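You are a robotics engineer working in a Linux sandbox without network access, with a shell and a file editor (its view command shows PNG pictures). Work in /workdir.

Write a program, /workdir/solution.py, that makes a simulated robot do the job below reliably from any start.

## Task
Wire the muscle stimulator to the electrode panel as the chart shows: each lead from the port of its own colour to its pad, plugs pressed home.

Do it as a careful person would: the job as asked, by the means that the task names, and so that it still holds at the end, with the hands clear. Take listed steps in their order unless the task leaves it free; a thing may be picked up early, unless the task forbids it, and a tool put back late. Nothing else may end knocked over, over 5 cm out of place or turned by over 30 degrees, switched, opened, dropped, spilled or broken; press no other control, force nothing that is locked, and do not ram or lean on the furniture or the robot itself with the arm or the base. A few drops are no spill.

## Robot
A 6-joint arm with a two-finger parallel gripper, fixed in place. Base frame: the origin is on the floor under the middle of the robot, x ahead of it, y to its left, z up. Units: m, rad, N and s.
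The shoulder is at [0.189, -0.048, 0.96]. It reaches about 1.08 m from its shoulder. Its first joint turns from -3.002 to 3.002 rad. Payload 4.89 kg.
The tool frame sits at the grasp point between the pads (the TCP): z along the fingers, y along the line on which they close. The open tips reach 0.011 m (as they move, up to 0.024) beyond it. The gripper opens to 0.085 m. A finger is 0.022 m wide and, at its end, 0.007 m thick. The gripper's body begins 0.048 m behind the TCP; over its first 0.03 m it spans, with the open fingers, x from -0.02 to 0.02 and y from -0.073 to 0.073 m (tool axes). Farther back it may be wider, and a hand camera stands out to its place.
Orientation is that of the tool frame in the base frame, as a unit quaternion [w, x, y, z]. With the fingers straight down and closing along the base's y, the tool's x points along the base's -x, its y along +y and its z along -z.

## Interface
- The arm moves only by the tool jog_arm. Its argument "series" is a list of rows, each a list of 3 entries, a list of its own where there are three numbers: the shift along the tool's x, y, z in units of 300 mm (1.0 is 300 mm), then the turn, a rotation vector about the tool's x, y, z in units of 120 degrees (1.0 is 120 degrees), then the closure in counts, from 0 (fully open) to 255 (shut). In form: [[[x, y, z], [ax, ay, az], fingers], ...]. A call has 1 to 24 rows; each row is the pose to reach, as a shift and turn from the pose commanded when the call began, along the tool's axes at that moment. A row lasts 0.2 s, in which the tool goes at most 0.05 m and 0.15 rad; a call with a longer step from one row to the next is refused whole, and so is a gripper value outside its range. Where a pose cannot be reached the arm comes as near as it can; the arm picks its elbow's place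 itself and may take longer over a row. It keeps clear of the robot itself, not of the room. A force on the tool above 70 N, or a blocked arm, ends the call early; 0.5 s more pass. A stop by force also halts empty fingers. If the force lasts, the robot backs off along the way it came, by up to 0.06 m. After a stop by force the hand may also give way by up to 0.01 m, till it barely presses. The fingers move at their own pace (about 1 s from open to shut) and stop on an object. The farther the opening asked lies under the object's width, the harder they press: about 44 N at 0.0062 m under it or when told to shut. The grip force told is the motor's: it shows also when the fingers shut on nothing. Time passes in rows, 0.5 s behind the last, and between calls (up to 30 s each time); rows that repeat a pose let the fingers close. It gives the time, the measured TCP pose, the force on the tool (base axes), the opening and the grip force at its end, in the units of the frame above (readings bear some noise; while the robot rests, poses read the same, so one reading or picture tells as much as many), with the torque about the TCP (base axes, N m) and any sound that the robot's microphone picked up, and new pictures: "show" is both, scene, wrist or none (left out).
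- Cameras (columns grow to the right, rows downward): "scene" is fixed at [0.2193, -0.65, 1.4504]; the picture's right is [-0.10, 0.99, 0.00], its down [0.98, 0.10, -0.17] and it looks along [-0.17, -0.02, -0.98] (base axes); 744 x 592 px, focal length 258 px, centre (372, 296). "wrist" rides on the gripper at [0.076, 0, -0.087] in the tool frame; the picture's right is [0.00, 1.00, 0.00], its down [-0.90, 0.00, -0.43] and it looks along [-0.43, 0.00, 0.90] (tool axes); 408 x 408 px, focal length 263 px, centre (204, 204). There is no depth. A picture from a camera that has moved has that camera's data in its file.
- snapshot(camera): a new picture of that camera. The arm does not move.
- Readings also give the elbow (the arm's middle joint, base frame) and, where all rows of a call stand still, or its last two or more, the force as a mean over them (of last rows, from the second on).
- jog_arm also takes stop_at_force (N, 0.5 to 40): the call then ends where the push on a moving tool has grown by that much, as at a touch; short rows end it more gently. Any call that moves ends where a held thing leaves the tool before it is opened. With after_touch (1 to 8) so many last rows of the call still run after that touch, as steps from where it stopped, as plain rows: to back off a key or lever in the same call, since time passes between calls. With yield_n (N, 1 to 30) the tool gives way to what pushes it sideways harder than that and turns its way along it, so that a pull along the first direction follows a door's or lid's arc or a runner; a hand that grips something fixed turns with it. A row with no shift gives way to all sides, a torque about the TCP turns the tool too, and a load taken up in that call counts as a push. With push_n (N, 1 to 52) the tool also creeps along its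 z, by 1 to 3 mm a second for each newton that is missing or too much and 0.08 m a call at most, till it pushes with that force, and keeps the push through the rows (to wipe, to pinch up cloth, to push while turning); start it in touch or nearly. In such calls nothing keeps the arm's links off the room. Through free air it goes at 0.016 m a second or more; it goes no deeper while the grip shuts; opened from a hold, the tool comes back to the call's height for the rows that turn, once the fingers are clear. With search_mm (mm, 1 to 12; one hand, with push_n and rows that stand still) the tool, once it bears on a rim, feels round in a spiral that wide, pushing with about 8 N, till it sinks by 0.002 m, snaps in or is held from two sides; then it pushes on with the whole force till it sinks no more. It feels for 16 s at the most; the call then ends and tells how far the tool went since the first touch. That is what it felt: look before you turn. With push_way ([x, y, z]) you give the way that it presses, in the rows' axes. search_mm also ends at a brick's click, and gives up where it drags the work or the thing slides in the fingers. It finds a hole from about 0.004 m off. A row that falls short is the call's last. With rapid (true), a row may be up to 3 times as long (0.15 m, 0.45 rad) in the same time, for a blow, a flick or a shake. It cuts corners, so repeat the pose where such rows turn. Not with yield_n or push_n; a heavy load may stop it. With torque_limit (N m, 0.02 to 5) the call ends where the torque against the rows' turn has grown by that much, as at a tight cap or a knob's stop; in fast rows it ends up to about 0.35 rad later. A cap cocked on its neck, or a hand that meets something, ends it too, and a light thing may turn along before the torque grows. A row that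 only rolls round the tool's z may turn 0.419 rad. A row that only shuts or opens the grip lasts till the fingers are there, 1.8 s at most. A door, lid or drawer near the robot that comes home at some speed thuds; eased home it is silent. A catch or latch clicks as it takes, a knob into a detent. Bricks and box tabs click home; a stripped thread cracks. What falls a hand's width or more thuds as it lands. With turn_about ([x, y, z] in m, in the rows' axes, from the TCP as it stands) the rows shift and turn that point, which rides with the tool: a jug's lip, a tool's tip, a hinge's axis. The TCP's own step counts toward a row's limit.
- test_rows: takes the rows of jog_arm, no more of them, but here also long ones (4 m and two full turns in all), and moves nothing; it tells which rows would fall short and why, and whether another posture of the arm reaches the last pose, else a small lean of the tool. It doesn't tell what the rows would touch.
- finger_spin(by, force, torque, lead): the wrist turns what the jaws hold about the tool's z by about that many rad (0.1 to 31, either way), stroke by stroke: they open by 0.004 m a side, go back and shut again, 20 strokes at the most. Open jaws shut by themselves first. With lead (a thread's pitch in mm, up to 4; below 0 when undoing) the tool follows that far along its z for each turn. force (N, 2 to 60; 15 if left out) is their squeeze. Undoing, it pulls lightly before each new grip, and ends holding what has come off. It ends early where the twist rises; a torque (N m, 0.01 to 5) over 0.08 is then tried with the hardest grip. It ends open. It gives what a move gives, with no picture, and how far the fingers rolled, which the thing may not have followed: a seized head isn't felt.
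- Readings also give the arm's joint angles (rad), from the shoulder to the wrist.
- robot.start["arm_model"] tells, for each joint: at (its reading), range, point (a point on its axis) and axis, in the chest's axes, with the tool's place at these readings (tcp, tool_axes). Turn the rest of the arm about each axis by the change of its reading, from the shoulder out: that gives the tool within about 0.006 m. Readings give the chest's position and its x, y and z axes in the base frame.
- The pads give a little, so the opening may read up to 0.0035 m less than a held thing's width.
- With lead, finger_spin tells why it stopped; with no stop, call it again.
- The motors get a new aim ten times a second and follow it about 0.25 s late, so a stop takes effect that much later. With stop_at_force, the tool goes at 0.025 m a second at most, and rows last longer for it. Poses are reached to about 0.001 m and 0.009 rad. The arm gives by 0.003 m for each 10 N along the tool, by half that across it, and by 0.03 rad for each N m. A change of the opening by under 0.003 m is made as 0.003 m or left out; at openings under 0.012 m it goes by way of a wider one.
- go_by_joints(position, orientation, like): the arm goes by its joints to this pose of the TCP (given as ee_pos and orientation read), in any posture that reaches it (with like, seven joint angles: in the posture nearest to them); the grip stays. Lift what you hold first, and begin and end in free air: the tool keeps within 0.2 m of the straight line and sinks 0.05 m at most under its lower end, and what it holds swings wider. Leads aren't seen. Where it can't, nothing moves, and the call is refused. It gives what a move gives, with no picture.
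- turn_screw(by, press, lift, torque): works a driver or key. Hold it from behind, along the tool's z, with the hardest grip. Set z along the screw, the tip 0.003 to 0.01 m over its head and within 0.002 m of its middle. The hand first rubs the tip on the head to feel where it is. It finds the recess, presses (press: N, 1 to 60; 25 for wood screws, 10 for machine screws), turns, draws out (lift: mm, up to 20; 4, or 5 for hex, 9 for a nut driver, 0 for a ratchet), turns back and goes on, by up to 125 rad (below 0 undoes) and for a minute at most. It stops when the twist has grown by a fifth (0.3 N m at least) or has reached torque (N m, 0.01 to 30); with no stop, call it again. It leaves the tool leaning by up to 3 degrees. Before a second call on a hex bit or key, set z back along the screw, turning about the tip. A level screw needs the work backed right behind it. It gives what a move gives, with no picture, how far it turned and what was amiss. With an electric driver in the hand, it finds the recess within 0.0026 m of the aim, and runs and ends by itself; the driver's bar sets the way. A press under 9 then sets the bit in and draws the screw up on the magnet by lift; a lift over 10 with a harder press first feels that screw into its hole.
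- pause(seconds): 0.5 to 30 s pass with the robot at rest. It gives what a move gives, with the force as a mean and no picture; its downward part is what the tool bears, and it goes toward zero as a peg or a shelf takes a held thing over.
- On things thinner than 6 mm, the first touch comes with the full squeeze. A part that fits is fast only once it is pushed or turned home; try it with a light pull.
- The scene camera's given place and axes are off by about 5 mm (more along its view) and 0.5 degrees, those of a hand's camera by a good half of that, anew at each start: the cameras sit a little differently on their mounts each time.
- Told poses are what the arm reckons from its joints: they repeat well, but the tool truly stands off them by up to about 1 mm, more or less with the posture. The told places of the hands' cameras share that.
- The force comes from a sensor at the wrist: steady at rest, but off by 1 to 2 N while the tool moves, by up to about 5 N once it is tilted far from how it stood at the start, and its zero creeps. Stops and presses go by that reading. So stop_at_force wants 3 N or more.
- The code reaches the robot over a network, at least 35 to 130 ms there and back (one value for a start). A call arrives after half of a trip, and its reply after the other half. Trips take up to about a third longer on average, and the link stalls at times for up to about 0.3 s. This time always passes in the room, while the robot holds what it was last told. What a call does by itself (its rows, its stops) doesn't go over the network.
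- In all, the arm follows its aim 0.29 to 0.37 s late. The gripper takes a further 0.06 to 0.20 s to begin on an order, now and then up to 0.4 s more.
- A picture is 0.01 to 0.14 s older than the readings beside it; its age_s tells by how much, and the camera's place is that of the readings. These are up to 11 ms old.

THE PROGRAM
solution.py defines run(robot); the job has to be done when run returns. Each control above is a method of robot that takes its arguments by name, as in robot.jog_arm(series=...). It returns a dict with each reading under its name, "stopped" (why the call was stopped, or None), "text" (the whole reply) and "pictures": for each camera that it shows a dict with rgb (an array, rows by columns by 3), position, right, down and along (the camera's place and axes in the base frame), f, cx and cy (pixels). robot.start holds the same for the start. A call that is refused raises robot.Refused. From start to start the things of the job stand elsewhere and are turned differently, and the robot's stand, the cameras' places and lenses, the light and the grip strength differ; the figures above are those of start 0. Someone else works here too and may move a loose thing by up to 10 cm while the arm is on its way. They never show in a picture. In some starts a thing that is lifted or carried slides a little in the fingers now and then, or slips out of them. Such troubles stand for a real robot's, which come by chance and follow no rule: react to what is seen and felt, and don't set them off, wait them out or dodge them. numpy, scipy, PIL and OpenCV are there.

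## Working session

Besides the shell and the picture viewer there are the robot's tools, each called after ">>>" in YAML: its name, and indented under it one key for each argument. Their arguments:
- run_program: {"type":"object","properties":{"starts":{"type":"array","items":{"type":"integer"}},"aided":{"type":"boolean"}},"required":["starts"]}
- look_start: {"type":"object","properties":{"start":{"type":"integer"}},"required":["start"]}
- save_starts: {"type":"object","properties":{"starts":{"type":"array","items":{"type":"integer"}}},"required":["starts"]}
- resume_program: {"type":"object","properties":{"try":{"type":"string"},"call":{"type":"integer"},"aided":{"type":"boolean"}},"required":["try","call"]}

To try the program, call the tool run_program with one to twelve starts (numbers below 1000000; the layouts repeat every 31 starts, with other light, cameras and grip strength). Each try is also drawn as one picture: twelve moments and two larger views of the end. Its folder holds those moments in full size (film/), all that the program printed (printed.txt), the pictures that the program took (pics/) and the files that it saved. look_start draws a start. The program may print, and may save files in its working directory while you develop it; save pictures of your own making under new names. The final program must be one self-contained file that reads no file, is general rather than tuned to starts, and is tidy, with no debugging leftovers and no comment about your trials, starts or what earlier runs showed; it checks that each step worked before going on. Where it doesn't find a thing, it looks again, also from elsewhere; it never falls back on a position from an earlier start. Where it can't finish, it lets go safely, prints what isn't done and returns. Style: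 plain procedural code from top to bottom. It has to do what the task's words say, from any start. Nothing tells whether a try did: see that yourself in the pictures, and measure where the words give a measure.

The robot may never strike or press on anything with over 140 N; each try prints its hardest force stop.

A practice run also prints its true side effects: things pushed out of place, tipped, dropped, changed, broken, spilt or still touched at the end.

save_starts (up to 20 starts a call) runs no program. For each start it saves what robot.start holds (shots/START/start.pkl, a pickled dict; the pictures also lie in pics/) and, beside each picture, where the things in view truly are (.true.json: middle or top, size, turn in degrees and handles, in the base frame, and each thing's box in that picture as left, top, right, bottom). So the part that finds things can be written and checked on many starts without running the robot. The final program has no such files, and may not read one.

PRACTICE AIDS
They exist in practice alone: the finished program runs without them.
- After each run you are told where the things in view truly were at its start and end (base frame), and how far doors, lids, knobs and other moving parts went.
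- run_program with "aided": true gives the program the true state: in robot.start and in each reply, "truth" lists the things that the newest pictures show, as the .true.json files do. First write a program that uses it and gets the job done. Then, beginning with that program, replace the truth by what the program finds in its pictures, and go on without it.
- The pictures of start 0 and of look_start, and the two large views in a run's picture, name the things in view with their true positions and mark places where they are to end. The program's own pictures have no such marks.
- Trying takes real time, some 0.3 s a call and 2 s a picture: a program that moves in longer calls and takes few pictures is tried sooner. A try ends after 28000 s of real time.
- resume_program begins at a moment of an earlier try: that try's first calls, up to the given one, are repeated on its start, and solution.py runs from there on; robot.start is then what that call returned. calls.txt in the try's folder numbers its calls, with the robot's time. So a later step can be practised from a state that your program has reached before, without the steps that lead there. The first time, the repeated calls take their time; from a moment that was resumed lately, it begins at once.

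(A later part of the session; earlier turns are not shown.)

>>> run_program:
  starts: [300,301,302,303,304,305,306,307,308,309,310,311]
  aided: false

```text
start 300: the program ran to its end; ended at 719 s after 430 calls; force stops 0; side effects: none; picture: runs/058_start300/film.png
truly, at the start (base frame, m): blue lead middle [0.28, -0.575, 0.743]; blue plug middle [0.28, -0.344, 0.747], turned -68.0 degrees; blue plug middle [0.28, -0.807, 0.747], turned -111.0 degrees; yellow lead middle [0.314, -0.451, 0.743]; yellow plug middle [0.322, -0.22, 0.747], turned -112.0 degrees; yellow plug middle [0.306, -0.683, 0.747], turned -94.0 degrees; green lead middle [0.355, -0.502, 0.743]; green plug middle [0.354, -0.27, 0.747], turned -60.0 degrees; green plug middle [0.356, -0.733, 0.747], turned -102.0 degrees; orange lead middle [0.426, -0.481, 0.743]; orange plug middle [0.457, -0.254, 0.747], turned -145.0 degrees; orange plug middle [0.395, -0.709, 0.747], turned -108.0 degrees; red lead middle [0.43, -0.499, 0.744]; red plug middle [0.424, -0.268, 0.747], turned -6.0 degrees; red plug middle [0.425, -0.729, 0.747], turned -87.0 degrees
truly, at the end (base frame, m): blue lead middle [0.568, -0.573, 0.821]; blue plug middle [0.546, -0.404, 0.799], turned -4.0 degrees; blue plug middle [0.485, -0.717, 0.787], turned 174.0 degrees; yellow lead middle [0.621, -0.467, 0.811]; yellow plug middle [0.547, -0.36, 0.799], turned -4.0 degrees; yellow plug middle [0.556, -0.556, 0.786], turned 176.0 degrees; green lead middle [0.542, -0.436, 0.841]; green plug middle [0.55, -0.272, 0.799], turned -5.0 degrees; green plug middle [0.494, -0.553, 0.786], turned 177.0 degrees; orange lead middle [0.553, -0.585, 0.84]; orange plug middle [0.544, -0.448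, 0.799], turned -4.0 degrees; orange plug middle [0.547, -0.72, 0.786], turned -149.0 degrees; red lead middle [0.578, -0.487, 0.849]; red plug middle [0.549, -0.316, 0.799], turned -4.0 degrees; red plug middle [0.521, -0.636, 0.786], turned 165.0 degrees; muscle stimulator middle [0.555, -0.36, 0.762], turned -92.0 degrees
truly, parts that move: green mailer left inner wall turns from 90 (shut) to 0 (open) degrees: 0 at the start, 0 to 0 on the way, 0 at the end
chart: port 1 to pad D, port 2 to pad C, port 3 to pad A, port 4 to pad E, port 5 to pad B

start 301: the program ran to its end; ended at 750 s after 441 calls; force stops 0; side effects: none; picture: runs/058_start301/film.png
truly, at the start (base frame, m): blue lead middle [0.602, -0.268, 0.743]; blue plug middle [0.834, -0.269, 0.747], turned -158.0 degrees; blue plug middle [0.37, -0.267, 0.747], turned 158.0 degrees; yellow lead middle [0.527, -0.323, 0.743]; yellow plug middle [0.758, -0.314, 0.747], turned 9.0 degrees; yellow plug middle [0.295, -0.335, 0.747], turned 33.0 degrees; green lead middle [0.624, -0.34, 0.743]; green plug middle [0.855, -0.353, 0.747], turned -175.0 degrees; green plug middle [0.393, -0.335, 0.747], turned -84.0 degrees; orange lead middle [0.687, -0.355, 0.744]; orange plug middle [0.912, -0.299, 0.747], turned 146.0 degrees; orange plug middle [0.461, -0.4, 0.747], turned -140.0 degrees; red lead middle [0.595, -0.423, 0.743]; red plug middle [0.826, -0.417, 0.747], turned 174.0 degrees; red plug middle [0.363, -0.43, 0.747], turned 166.0 degrees
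truly, at the end (base frame, m): blue lead middle [0.53, -0.543, 0.853]; blue plug middle [0.696, -0.496, 0.799], turned -90.0 degrees; blue plug middle [0.376, -0.509, 0.786], turned 89.0 degrees; yellow lead middle [0.617, -0.55, 0.816]; yellow plug middle [0.74, -0.499, 0.799], turned -91.0 degrees; yellow plug middle [0.539, -0.575, 0.786], turned 12.0 degrees; green lead middle [0.673, -0.505, 0.82]; green plug middle [0.828, -0.505, 0.799], turned -91.0 degrees; green plug middle [0.54, -0.513, 0.786], turned 90.0 degrees; orange lead middle [0.537, -0.571, 0.819]; orange plug middle [0.652, -0.493, 0.799], turned -133.0 degrees; orange plug middle [0.375, -0.571, 0.786], turned -179.0 degrees; red lead middle [0.616, -0.561, 0.846]; red plug middle [0.784, -0.502, 0.799], turned -91.0 degrees; red plug middle [0.458, -0.542, 0.786], turned 0.0 degrees; muscle stimulator middle [0.739, -0.507, 0.762], turned 176.0 degrees
truly, parts that move: green mailer left inner wall turns from 90 (shut) to 0 (open) degrees: 0 at the start, 0 to 0 on the way, 0 at the end
chart: port 1 to pad D, port 2 to pad C, port 3 to pad A, port 4 to pad E, port 5 to pad B

start 302: the program ran to its end; ended at 711 s after 437 calls; force stops 0; side effects: none; picture: runs/058_start302/film.png
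truly, at the start (base frame, m): blue lead middle [0.649, -0.287, 0.743]; blue plug middle [0.879, -0.312, 0.747], turned -158.0 degrees; blue plug middle [0.418, -0.262, 0.747], turned 148.0 degrees; yellow lead middle [0.66, -0.334, 0.743]; yellow plug middle [0.891, -0.352, 0.747], turned 31.0 degrees; yellow plug middle [0.428, -0.315, 0.747], turned 2.0 degrees; green lead middle [0.541, -0.334, 0.744]; green plug middle [0.758, -0.272, 0.747], turned 170.0 degrees; green plug middle [0.311, -0.343, 0.747], turned 71.0 degrees; orange lead middle [0.534, -0.388, 0.743]; orange plug middle [0.766, -0.381, 0.747], turned 162.0 degrees; orange plug middle [0.303, -0.394, 0.747], turned 180.0 degrees; red lead middle [0.601, -0.424, 0.743]; red plug middle [0.833, -0.436, 0.747], turned 169.0 degrees; red plug middle [0.37, -0.411, 0.747], turned 161.0 degrees; green mailer left inner wall middle [0.164, -0.391, 0.741], turned to 0.0 degrees (shut 90.0, open 0.0)
truly, at the end (base frame, m): blue lead middle [0.489, -0.529, 0.83]; blue plug middle [0.649, -0.577, 0.799], turned -82.0 degrees; blue plug middle [0.318, -0.523, 0.786], turned 87.0 degrees; yellow lead middle [0.573, -0.552, 0.818]; yellow plug middle [0.69, -0.561, 0.799], turned -93.0 degrees; yellow plug middle [0.49, -0.554, 0.786], turned 145.0 degrees; green lead middle [0.617, -0.567, 0.85]; green plug middle [0.773, -0.529, 0.799], turned -82.0 degrees; green plug middle [0.479, -0.494, 0.786], turned 101.0 degrees; orange lead middle [0.46, -0.643, 0.854]; orange plug middle [0.608, -0.593, 0.799], turned -82.0 degrees; orange plug middle [0.329, -0.584, 0.786], turned 99.0 degrees; red lead middle [0.562, -0.58, 0.823]; red plug middle [0.731, -0.545, 0.799], turned -82.0 degrees; red plug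 middle [0.404, -0.538, 0.786], turned 98.0 degrees; back electrode panel middle [0.409, -0.538, 0.756], turned -170.0 degrees
truly, parts that move: green mailer left inner wall turns from 90 (shut) to 0 (open) degrees: 0 at the start, 0 to 0 on the way, 0 at the end; green mailer left lid wing turns from 90 (shut) to 0 (open) degrees: 0 at the start, 0 to 0 on the way, 0 at the end
chart: port 1 to pad D, port 2 to pad C, port 3 to pad A, port 4 to pad E, port 5 to pad B

start 303: the program ran to its end; ended at 724 s after 422 calls; force stops 0; side effects: none; picture: runs/058_start303/film.png
truly, at the start (base frame, m): blue lead middle [0.57, -0.294, 0.743]; blue plug middle [0.802, -0.287, 0.747], turned -156.0 degrees; blue plug middle [0.339, -0.3, 0.747], turned 160.0 degrees; yellow lead middle [0.663, -0.269, 0.743]; yellow plug middle [0.895, -0.271, 0.747], turned 160.0 degrees; yellow plug middle [0.432, -0.267, 0.747], turned 178.0 degrees; green lead middle [0.719, -0.333, 0.743]; green plug middle [0.949, -0.309, 0.747], turned -30.0 degrees; green plug middle [0.488, -0.338, 0.747], turned 10.0 degrees; orange lead middle [0.617, -0.378, 0.743]; orange plug middle [0.848, -0.393, 0.747], turned 156.0 degrees; orange plug middle [0.386, -0.362, 0.747], turned 174.0 degrees; red lead middle [0.67, -0.422, 0.743]; red plug middle [0.901, -0.432, 0.747], turned 169.0 degrees; red plug middle [0.438, -0.412, 0.747], turned 161.0 degrees
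truly, at the end (base frame, m): blue lead middle [0.579, -0.547, 0.855]; blue plug middle [0.749, -0.5, 0.799], turned -88.0 degrees; blue plug middle [0.429, -0.526, 0.786], turned 4.0 degrees; yellow lead middle [0.682, -0.513, 0.798]; yellow plug middle [0.793, -0.503, 0.799], turned -88.0 degrees; yellow plug middle [0.6, -0.565, 0.786], turned 103.0 degrees; green lead middle [0.726, -0.505, 0.824]; green plug middle [0.881, -0.51, 0.799], turned -87.0 degrees; green plug middle [0.592, -0.503, 0.786], turned 93.0 degrees; orange lead middle [0.58, -0.599, 0.832]; orange plug middle [0.705, -0.496, 0.799], turned -85.0 degrees; orange plug middle [0.438, -0.588, 0.786], turned 93.0 degrees; red lead middle [0.674, -0.568, 0.852]; red plug middle [0.837, -0.506, 0.799], turned -87.0 degrees; red plug middle [0.515, -0.546, 0.786], turned 94.0 degrees; back electrode panel middle [0.52, -0.545, 0.756], turned -172.0 degrees
truly, parts that move: green mailer left inner wall turns from 90 (shut) to 0 (open) degrees: 0 at the start, 0 to 0 on the way, 0 at the end
chart: port 1 to pad D, port 2 to pad C, port 3 to pad A, port 4 to pad E, port 5 to pad B

start 304: the program ran to its end; ended at 620 s after 396 calls; force stops 0; side effects: none; picture: runs/058_start304/film.png
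truly, at the start (base frame, m): blue lead middle [0.591, -0.29, 0.743]; blue plug middle [0.822, -0.305, 0.747], turned -162.0 degrees; blue plug middle [0.36, -0.274, 0.747], turned 155.0 degrees; yellow lead middle [0.436, -0.31, 0.743]; yellow plug middle [0.667, -0.304, 0.747], turned 162.0 degrees; yellow plug middle [0.204, -0.316, 0.747], turned 180.0 degrees; green lead middle [0.42, -0.434, 0.743]; green plug middle [0.652, -0.437, 0.747], turned -151.0 degrees; green plug middle [0.188, -0.431, 0.747], turned 167.0 degrees; orange lead middle [0.521, -0.346, 0.743]; orange plug middle [0.752, -0.321, 0.747], turned 166.0 degrees; orange plug middle [0.291, -0.371, 0.747], turned -176.0 degrees; red lead middle [0.518, -0.391, 0.743]; red plug middle [0.749, -0.374, 0.747], turned 176.0 degrees; red plug middle [0.287, -0.408, 0.747], turned 168.0 degrees
truly, at the end (base frame, m): blue lead middle [0.43, -0.543, 0.857]; blue plug middle [0.604, -0.525, 0.799], turned -95.0 degrees; blue plug middle [0.273, -0.494, 0.786], turned 84.0 degrees; yellow lead middle [0.531, -0.613, 0.855]; yellow plug middle [0.647, -0.535, 0.799], turned -95.0 degrees; yellow plug middle [0.437, -0.556, 0.786], turned 97.0 degrees; green lead middle [0.566, -0.568, 0.857]; green plug middle [0.733, -0.555, 0.799], turned -95.0 degrees; green plug middle [0.437, -0.494, 0.786], turned -6.0 degrees; orange lead middle [0.417, -0.587, 0.858]; orange plug middle [0.561, -0.516, 0.799], turned -96.0 degrees; orange plug middle [0.273, -0.556, 0.786], turned 85.0 degrees; red lead middle [0.512, -0.567, 0.855]; red plug middle [0.69, -0.545, 0.799], turned -96.0 degrees; red plug middle [0.355, -0.525, 0.786], turned -5.0 degrees; muscle stimulator middle [0.646, -0.543, 0.762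], turned 167.0 degrees
chart: port 1 to pad D, port 2 to pad C, port 3 to pad A, port 4 to pad E, port 5 to pad B

start 305: the program ran to its end; ended at 724 s after 440 calls; force stops 0; side effects: none; picture: runs/058_start305/film.png
truly, at the start (base frame, m): blue lead middle [0.536, -0.31, 0.744]; blue plug middle [0.766, -0.294, 0.747], turned 94.0 degrees; blue plug middle [0.306, -0.325, 0.747], turned -162.0 degrees; yellow lead middle [0.674, -0.293, 0.743]; yellow plug middle [0.903, -0.264, 0.747], turned 161.0 degrees; yellow plug middle [0.446, -0.328, 0.747], turned -169.0 degrees; green lead middle [0.629, -0.323, 0.748]; green plug middle [0.846, -0.344, 0.748], turned 152.0 degrees; green plug middle [0.406, -0.36, 0.747], turned -109.0 degrees; orange lead middle [0.701, -0.323, 0.744]; orange plug middle [0.931, -0.313, 0.747], turned 116.0 degrees; orange plug middle [0.482, -0.376, 0.747], turned -148.0 degrees; red lead middle [0.621, -0.404, 0.743]; red plug middle [0.853, -0.396, 0.747], turned 174.0 degrees; red plug middle [0.39, -0.412, 0.747], turned 166.0 degrees; muscle stimulator middle [0.735, -0.53, 0.762], turned -180.0 degrees
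truly, at the end (base frame, m): blue lead middle [0.554, -0.525, 0.808]; blue plug middle [0.384, -0.49, 0.786], turned 177.0 degrees; blue plug middle [0.69, -0.524, 0.799], turned 88.0 degrees; yellow lead middle [0.614, -0.548, 0.811]; yellow plug middle [0.734, -0.523, 0.799], turned -93.0 degrees; yellow plug middle [0.53, -0.586, 0.786], turned 99.0 degrees; green lead middle [0.67, -0.527, 0.823]; green plug middle [0.822, -0.521, 0.799], turned -94.0 degrees; green plug middle [0.544, -0.525, 0.786], turned 87.0 degrees; orange lead middle [0.516, -0.592, 0.854]; orange plug middle [0.646, -0.525, 0.799], turned -94.0 degrees; orange plug middle [0.37, -0.55, 0.786], turned 142.0 degrees; red lead middle [0.613, -0.573, 0.851]; red plug middle [0.778, -0.522, 0.799], turned -94.0 degrees; red plug middle [0.457, -0.538, 0.786], turned 87.0 degrees; muscle stimulator middle [0.735, -0.531, 0.762], turned -179.0 degrees
truly, parts that move: green mailer left inner wall turns from 90 (shut) to 0 (open) degrees: 0 at the start, 0 to 0 on the way, 0 at the end
chart: port 1 to pad D, port 2 to pad C, port 3 to pad A, port 4 to pad E, port 5 to pad B

start 306: the program ran to its end; ended at 692 s after 436 calls; force stops 0; side effects: none; picture: runs/058_start306/film.png
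truly, at the start (base frame, m): blue lead middle [0.643, -0.324, 0.743]; blue plug middle [0.875, -0.315, 0.747], turned -156.0 degrees; blue plug middle [0.411, -0.332, 0.747], turned 161.0 degrees; yellow lead middle [0.607, -0.368, 0.743]; yellow plug middle [0.838, -0.37, 0.747], turned 160.0 degrees; yellow plug middle [0.375, -0.366, 0.747], turned 178.0 degrees; green lead middle [0.522, -0.429, 0.744]; green plug middle [0.753, -0.416, 0.747], turned -133.0 degrees; green plug middle [0.291, -0.433, 0.747], turned -169.0 degrees; orange lead middle [0.629, -0.427, 0.743]; orange plug middle [0.861, -0.429, 0.747], turned 119.0 degrees; orange plug middle [0.398, -0.415, 0.747], turned 2.0 degrees; red lead middle [0.64, -0.486, 0.743]; red plug middle [0.871, -0.503, 0.747], turned 168.0 degrees; red plug middle [0.409, -0.469, 0.747], turned 160.0 degrees
truly, at the end (base frame, m): blue lead middle [0.513, -0.604, 0.856]; blue plug middle [0.686, -0.597, 0.799], turned -96.0 degrees; blue plug middle [0.363, -0.538, 0.786], turned 84.0 degrees; yellow lead middle [0.61, -0.67, 0.85]; yellow plug middle [0.73, -0.603, 0.799], turned -95.0 degrees; yellow plug middle [0.527, -0.599, 0.787], turned 84.0 degrees; green lead middle [0.654, -0.624, 0.855]; green plug middle [0.817, -0.615, 0.799], turned -97.0 degrees; green plug middle [0.527, -0.537, 0.786], turned 85.0 degrees; orange lead middle [0.507, -0.649, 0.861]; orange plug middle [0.642, -0.591, 0.799], turned -107.0 degrees; orange plug middle [0.363, -0.6, 0.786], turned 153.0 degrees; red lead middle [0.598, -0.626, 0.853]; red plug middle [0.773, -0.609, 0.799], turned -95.0 degrees; red plug middle [0.445, -0.569, 0.786], turned 74.0 degrees; back electrode panel middle [0.45, -0.568, 0.756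], turned -180.0 degrees
truly, parts that move: green mailer left inner wall turns from 90 (shut) to 0 (open) degrees: 0 at the start, 0 to 0 on the way, 0 at the end
chart: port 1 to pad D, port 2 to pad C, port 3 to pad A, port 4 to pad E, port 5 to pad B

start 307: the program ran to its end; ended at 677 s after 421 calls; force stops 0; side effects: none; picture: runs/058_start307/film.png
truly, at the start (base frame, m): blue lead middle [0.679, -0.308, 0.743]; blue plug middle [0.911, -0.319, 0.747], turned -91.0 degrees; blue plug middle [0.448, -0.297, 0.747], turned 98.0 degrees; yellow lead middle [0.598, -0.317, 0.744]; yellow plug middle [0.83, -0.303, 0.747], turned -168.0 degrees; yellow plug middle [0.367, -0.324, 0.747], turned 122.0 degrees; green lead middle [0.6, -0.355, 0.743]; green plug middle [0.832, -0.355, 0.747], turned -154.0 degrees; green plug middle [0.368, -0.355, 0.747], turned 169.0 degrees; orange lead middle [0.526, -0.441, 0.744]; orange plug middle [0.753, -0.401, 0.747], turned 140.0 degrees; orange plug middle [0.299, -0.449, 0.747], turned -125.0 degrees; red lead middle [0.64, -0.432, 0.743]; red plug middle [0.871, -0.432, 0.747], turned -119.0 degrees; red plug middle [0.41, -0.418, 0.747], turned -97.0 degrees; green mailer left inner wall middle [0.214, -0.391, 0.741], turned to 0.0 degrees (shut 90.0, open 0.0)
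truly, at the end (base frame, m): blue lead middle [0.53, -0.559, 0.857]; blue plug middle [0.687, -0.496, 0.799], turned -84.0 degrees; blue plug middle [0.373, -0.54, 0.786], turned 96.0 degrees; yellow lead middle [0.625, -0.57, 0.819]; yellow plug middle [0.731, -0.497, 0.799], turned -85.0 degrees; yellow plug middle [0.543, -0.583, 0.786], turned 107.0 degrees; green lead middle [0.665, -0.509, 0.82]; green plug middle [0.819, -0.499, 0.799], turned -85.0 degrees; green plug middle [0.536, -0.521, 0.786], turned 95.0 degrees; orange lead middle [0.524, -0.604, 0.849]; orange plug middle [0.643, -0.495, 0.799], turned -84.0 degrees; orange plug middle [0.38, -0.602, 0.786], turned 97.0 degrees; red lead middle [0.616, -0.572, 0.851]; red plug middle [0.775, -0.498, 0.799], turned -85.0 degrees; red plug middle [0.458, -0.562, 0.786], turned 82.0 degrees; muscle stimulator middle [0.731, -0.505, 0.762], turned 179.0 degrees
truly, parts that move: green mailer left inner wall turns from 90 (shut) to 0 (open) degrees: 0 at the start, 0 to 0 on the way, 0 at the end
chart: port 1 to pad D, port 2 to pad C, port 3 to pad A, port 4 to pad E, port 5 to pad B

start 308: the program ran to its end; ended at 725 s after 436 calls; force stops 0; side effects: none; picture: runs/058_start308/film.png
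truly, at the start (base frame, m): blue lead middle [0.616, -0.324, 0.743]; blue plug middle [0.848, -0.327, 0.747], turned -159.0 degrees; blue plug middle [0.384, -0.319, 0.747], turned 158.0 degrees; yellow lead middle [0.565, -0.367, 0.743]; yellow plug middle [0.797, -0.374, 0.747], turned 158.0 degrees; yellow plug middle [0.333, -0.359, 0.747], turned 176.0 degrees; green lead middle [0.667, -0.395, 0.743]; green plug middle [0.898, -0.377, 0.747], turned -146.0 degrees; green plug middle [0.436, -0.413, 0.747], turned 172.0 degrees; orange lead middle [0.692, -0.433, 0.743]; orange plug middle [0.923, -0.42, 0.747], turned 163.0 degrees; orange plug middle [0.461, -0.445, 0.747], turned -179.0 degrees; red lead middle [0.652, -0.482, 0.743]; red plug middle [0.882, -0.458, 0.747], turned 178.0 degrees; red plug middle [0.421, -0.507, 0.747], turned 170.0 degrees
truly, at the end (base frame, m): blue lead middle [0.543, -0.601, 0.859]; blue plug middle [0.706, -0.553, 0.799], turned -86.0 degrees; blue plug middle [0.392, -0.569, 0.786], turned 95.0 degrees; yellow lead middle [0.637, -0.606, 0.807]; yellow plug middle [0.75, -0.549, 0.799], turned -86.0 degrees; yellow plug middle [0.553, -0.641, 0.786], turned 105.0 degrees; green lead middle [0.681, -0.561, 0.82]; green plug middle [0.837, -0.539, 0.799], turned -86.0 degrees; green plug middle [0.556, -0.579, 0.786], turned 95.0 degrees; orange lead middle [0.548, -0.643, 0.85]; orange plug middle [0.663, -0.558, 0.799], turned -86.0 degrees; orange plug middle [0.389, -0.631, 0.786], turned -175.0 degrees; red lead middle [0.634, -0.613, 0.856]; red plug middle [0.794, -0.544, 0.799], turned -86.0 degrees; red plug middle [0.473, -0.605, 0.786], turned 92.0 degrees; back electrode panel middle [0.478, -0.605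, 0.756], turned 176.0 degrees
truly, parts that move: green mailer left inner wall turns from 90 (shut) to 0 (open) degrees: 0 at the start, 0 to 0 on the way, 0 at the end
chart: port 1 to pad D, port 2 to pad C, port 3 to pad A, port 4 to pad E, port 5 to pad B

start 309: the program ran to its end; ended at 703 s after 418 calls; force stops 0; side effects: none; picture: runs/058_start309/film.png
truly, at the start (base frame, m): blue lead middle [0.729, -0.335, 0.743]; blue plug middle [0.504, -0.379, 0.747], turned 125.0 degrees; yellow lead middle [0.63, -0.333, 0.744]; yellow plug middle [0.845, -0.414, 0.747], turned -158.0 degrees; yellow plug middle [0.403, -0.301, 0.747], turned 80.0 degrees; green lead middle [0.635, -0.353, 0.743]; green plug middle [0.866, -0.361, 0.747], turned 166.0 degrees; green plug middle [0.404, -0.343, 0.747], turned 166.0 degrees; orange lead middle [0.648, -0.395, 0.743]; orange plug middle [0.88, -0.394, 0.747], turned 72.0 degrees; orange plug middle [0.416, -0.394, 0.747], turned 50.0 degrees; red lead middle [0.655, -0.437, 0.743]; red plug middle [0.887, -0.44, 0.747], turned 171.0 degrees; red plug middle [0.423, -0.434, 0.747], turned 163.0 degrees; green mailer left inner wall middle [0.264, -0.391, 0.741], turned to 0.0 degrees (shut 90.0, open 0.0); green mailer left front ear middle [0.185, -0.304, 0.741], turned to -0.0 degrees (shut 90.0, open 0.0)
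truly, at the end (base frame, m): blue lead middle [0.586, -0.544, 0.854]; blue plug middle [0.75, -0.511, 0.799], turned -94.0 degrees; blue plug middle [0.43, -0.494, 0.786], turned 86.0 degrees; yellow lead middle [0.66, -0.55, 0.804]; yellow plug middle [0.794, -0.516, 0.799], turned -93.0 degrees; yellow plug middle [0.583, -0.581, 0.786], turned 108.0 degrees; green lead middle [0.724, -0.52, 0.821]; green plug middle [0.881, -0.525, 0.799], turned -94.0 degrees; green plug middle [0.593, -0.519, 0.786], turned 85.0 degrees; orange lead middle [0.565, -0.585, 0.851]; orange plug middle [0.706, -0.506, 0.799], turned -94.0 degrees; orange plug middle [0.421, -0.556, 0.786], turned 86.0 degrees; red lead middle [0.665, -0.565, 0.85]; red plug middle [0.838, -0.52, 0.799], turned -94.0 degrees; red plug middle [0.507, -0.537, 0.786], turned -15.0 degrees; back electrode panel middle [0.512, -0.538, 0.756], turned 171.0 degrees
truly, parts that move: green mailer left inner wall turns from 90 (shut) to 0 (open) degrees: 0 at the start, 0 to 0 on the way, 0 at the end; green mailer left front ear turns from 90 (shut) to 0 (open) degrees: -0 at the start, -0 to -0 on the way, -0 at the end
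chart: port 1 to pad D, port 2 to pad C, port 3 to pad A, port 4 to pad E, port 5 to pad B

start 310: the program ran to its end; ended at 738 s after 447 calls; force stops 0; side effects: none; picture: runs/058_start310/film.png
truly, at the start (base frame, m): blue lead middle [0.328, -0.389, 0.743]; blue plug middle [0.359, -0.169, 0.747], turned -127.0 degrees; blue plug middle [0.275, -0.608, 0.747], turned -154.0 degrees; yellow lead middle [0.349, -0.573, 0.743]; yellow plug middle [0.282, -0.351, 0.747], turned -90.0 degrees; yellow plug middle [0.403, -0.798, 0.747], turned -19.0 degrees; green lead middle [0.318, -0.471, 0.745]; green plug middle [0.31, -0.241, 0.747], turned -51.0 degrees; green plug middle [0.341, -0.701, 0.747], turned -57.0 degrees; orange lead middle [0.394, -0.477, 0.743]; orange plug middle [0.393, -0.245, 0.747], turned -108.0 degrees; orange plug middle [0.395, -0.708, 0.747], turned -93.0 degrees; red lead middle [0.435, -0.485, 0.743]; red plug middle [0.435, -0.254, 0.747], turned -98.0 degrees; red plug middle [0.435, -0.717, 0.747], turned -106.0 degrees; muscle stimulator middle [0.539, -0.353, 0.762], turned -84.0 degrees
truly, at the end (base frame, m): blue lead middle [0.557, -0.569, 0.852]; blue plug middle [0.535, -0.398, 0.799], turned 0.0 degrees; blue plug middle [0.502, -0.722, 0.786], turned -179.0 degrees; yellow lead middle [0.545, -0.481, 0.817]; yellow plug middle [0.531, -0.354, 0.799], turned 1.0 degrees; yellow plug middle [0.579, -0.565, 0.786], turned -146.0 degrees; green lead middle [0.547, -0.436, 0.832]; green plug middle [0.522, -0.266, 0.799], turned 0.0 degrees; green plug middle [0.518, -0.56, 0.787], turned 177.0 degrees; orange lead middle [0.604, -0.586, 0.859]; orange plug middle [0.54, -0.442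, 0.799], turned 1.0 degrees; orange plug middle [0.563, -0.728, 0.786], turned -178.0 degrees; red lead middle [0.557, -0.483, 0.823]; red plug middle [0.526, -0.31, 0.799], turned 1.0 degrees; red plug middle [0.541, -0.644, 0.786], turned -179.0 degrees; muscle stimulator middle [0.539, -0.353, 0.762], turned -84.0 degrees
truly, parts that move: green mailer left inner wall turns from 90 (shut) to 0 (open) degrees: 0 at the start, 0 to 0 on the way, 0 at the end; green mailer left lid wing turns from 90 (shut) to 0 (open) degrees: 0 at the start, 0 to 0 on the way, 0 at the end; green mailer left back ear turns from 90 (shut) to 0 (open) degrees: 0 at the start, 0 to 0 on the way, 0 at the end; green mailer left wall top turns from 90 (shut) to 0 (open) degrees: 0 at the start, 0 to 0 on the way, 0 at the end; green mailer left outer wall turns from 90 (shut) to 0 (open) degrees: -0 at the start, -0 to -0 on the way, -0 at the end; green mailer left front ear turns from 90 (shut) to 0 (open) degrees: -0 at the start, -0 to -0 on the way, -0 at the end
chart: port 1 to pad D, port 2 to pad C, port 3 to pad A, port 4 to pad E, port 5 to pad B

start 311: the program ran to its end; ended at 679 s after 399 calls; force stops 0; side effects: none; picture: runs/058_start311/film.png
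truly, at the start (base frame, m): blue lead middle [0.641, -0.274, 0.743]; blue plug middle [0.872, -0.274, 0.747], turned -158.0 degrees; blue plug middle [0.409, -0.273, 0.747], turned 159.0 degrees; yellow lead middle [0.634, -0.308, 0.743]; yellow plug middle [0.866, -0.308, 0.747], turned 160.0 degrees; yellow plug middle [0.402, -0.307, 0.747], turned 178.0 degrees; green lead middle [0.522, -0.371, 0.743]; green plug middle [0.754, -0.362, 0.747], turned -148.0 degrees; green plug middle [0.291, -0.38, 0.747], turned 170.0 degrees; orange lead middle [0.685, -0.385, 0.743]; orange plug middle [0.917, -0.374, 0.747], turned 163.0 degrees; orange plug middle [0.454, -0.396, 0.747], turned -179.0 degrees; red lead middle [0.59, -0.429, 0.743]; red plug middle [0.822, -0.427, 0.747], turned 173.0 degrees; red plug middle [0.358, -0.432, 0.747], turned 164.0 degrees; back electrode panel middle [0.466, -0.523, 0.756], turned -178.0 degrees
truly, at the end (base frame, m): blue lead middle [0.528, -0.544, 0.859]; blue plug middle [0.696, -0.516, 0.799], turned -92.0 degrees; blue plug middle [0.378, -0.495, 0.786], turned 89.0 degrees; yellow lead middle [0.634, -0.605, 0.857]; yellow plug middle [0.74, -0.521, 0.799], turned -92.0 degrees; yellow plug middle [0.543, -0.552, 0.786], turned 99.0 degrees; green lead middle [0.671, -0.519, 0.827]; green plug middle [0.827, -0.53, 0.799], turned -92.0 degrees; green plug middle [0.542, -0.49, 0.786], turned 90.0 degrees; orange lead middle [0.539, -0.585, 0.827]; orange plug middle [0.652, -0.511, 0.799], turned -92.0 degrees; orange plug middle [0.38, -0.557, 0.786], turned 179.0 degrees; red lead middle [0.612, -0.562, 0.856]; red plug middle [0.784, -0.525, 0.799], turned -91.0 degrees; red plug middle [0.461, -0.524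, 0.786], turned -1.0 degrees; muscle stimulator middle [0.739, -0.529, 0.762], turned 174.0 degrees
chart: port 1 to pad D, port 2 to pad C, port 3 to pad A, port 4 to pad E, port 5 to pad B
```

```bash
cd /workdir && ls runs/058_start300; for d in runs/058_start*; do echo "== $d"; cat $d/printed.txt | head -20; done
```

```text
calls.txt
film
film.png
pics
printed.txt
solution.py
== runs/058_start300
chart: port 1 to pad D, port 2 to pad C, port 3 to pad A, port 4 to pad E, port 5 to pad B
== runs/058_start301
chart: port 1 to pad D, port 2 to pad C, port 3 to pad A, port 4 to pad E, port 5 to pad B
== runs/058_start302
chart: port 1 to pad D, port 2 to pad C, port 3 to pad A, port 4 to pad E, port 5 to pad B
== runs/058_start303
chart: port 1 to pad D, port 2 to pad C, port 3 to pad A, port 4 to pad E, port 5 to pad B
== runs/058_start304
chart: port 1 to pad D, port 2 to pad C, port 3 to pad A, port 4 to pad E, port 5 to pad B
== runs/058_start305
chart: port 1 to pad D, port 2 to pad C, port 3 to pad A, port 4 to pad E, port 5 to pad B
== runs/058_start306
chart: port 1 to pad D, port 2 to pad C, port 3 to pad A, port 4 to pad E, port 5 to pad B
== runs/058_start307
chart: port 1 to pad D, port 2 to pad C, port 3 to pad A, port 4 to pad E, port 5 to pad B
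== runs/058_start308
chart: port 1 to pad D, port 2 to pad C, port 3 to pad A, port 4 to pad E, port 5 to pad B
== runs/058_start309
chart: port 1 to pad D, port 2 to pad C, port 3 to pad A, port 4 to pad E, port 5 to pad B
== runs/058_start310
chart: port 1 to pad D, port 2 to pad C, port 3 to pad A, port 4 to pad E, port 5 to pad B
== runs/058_start311
chart: port 1 to pad D, port 2 to pad C, port 3 to pad A, port 4 to pad E, port 5 to pad B
```

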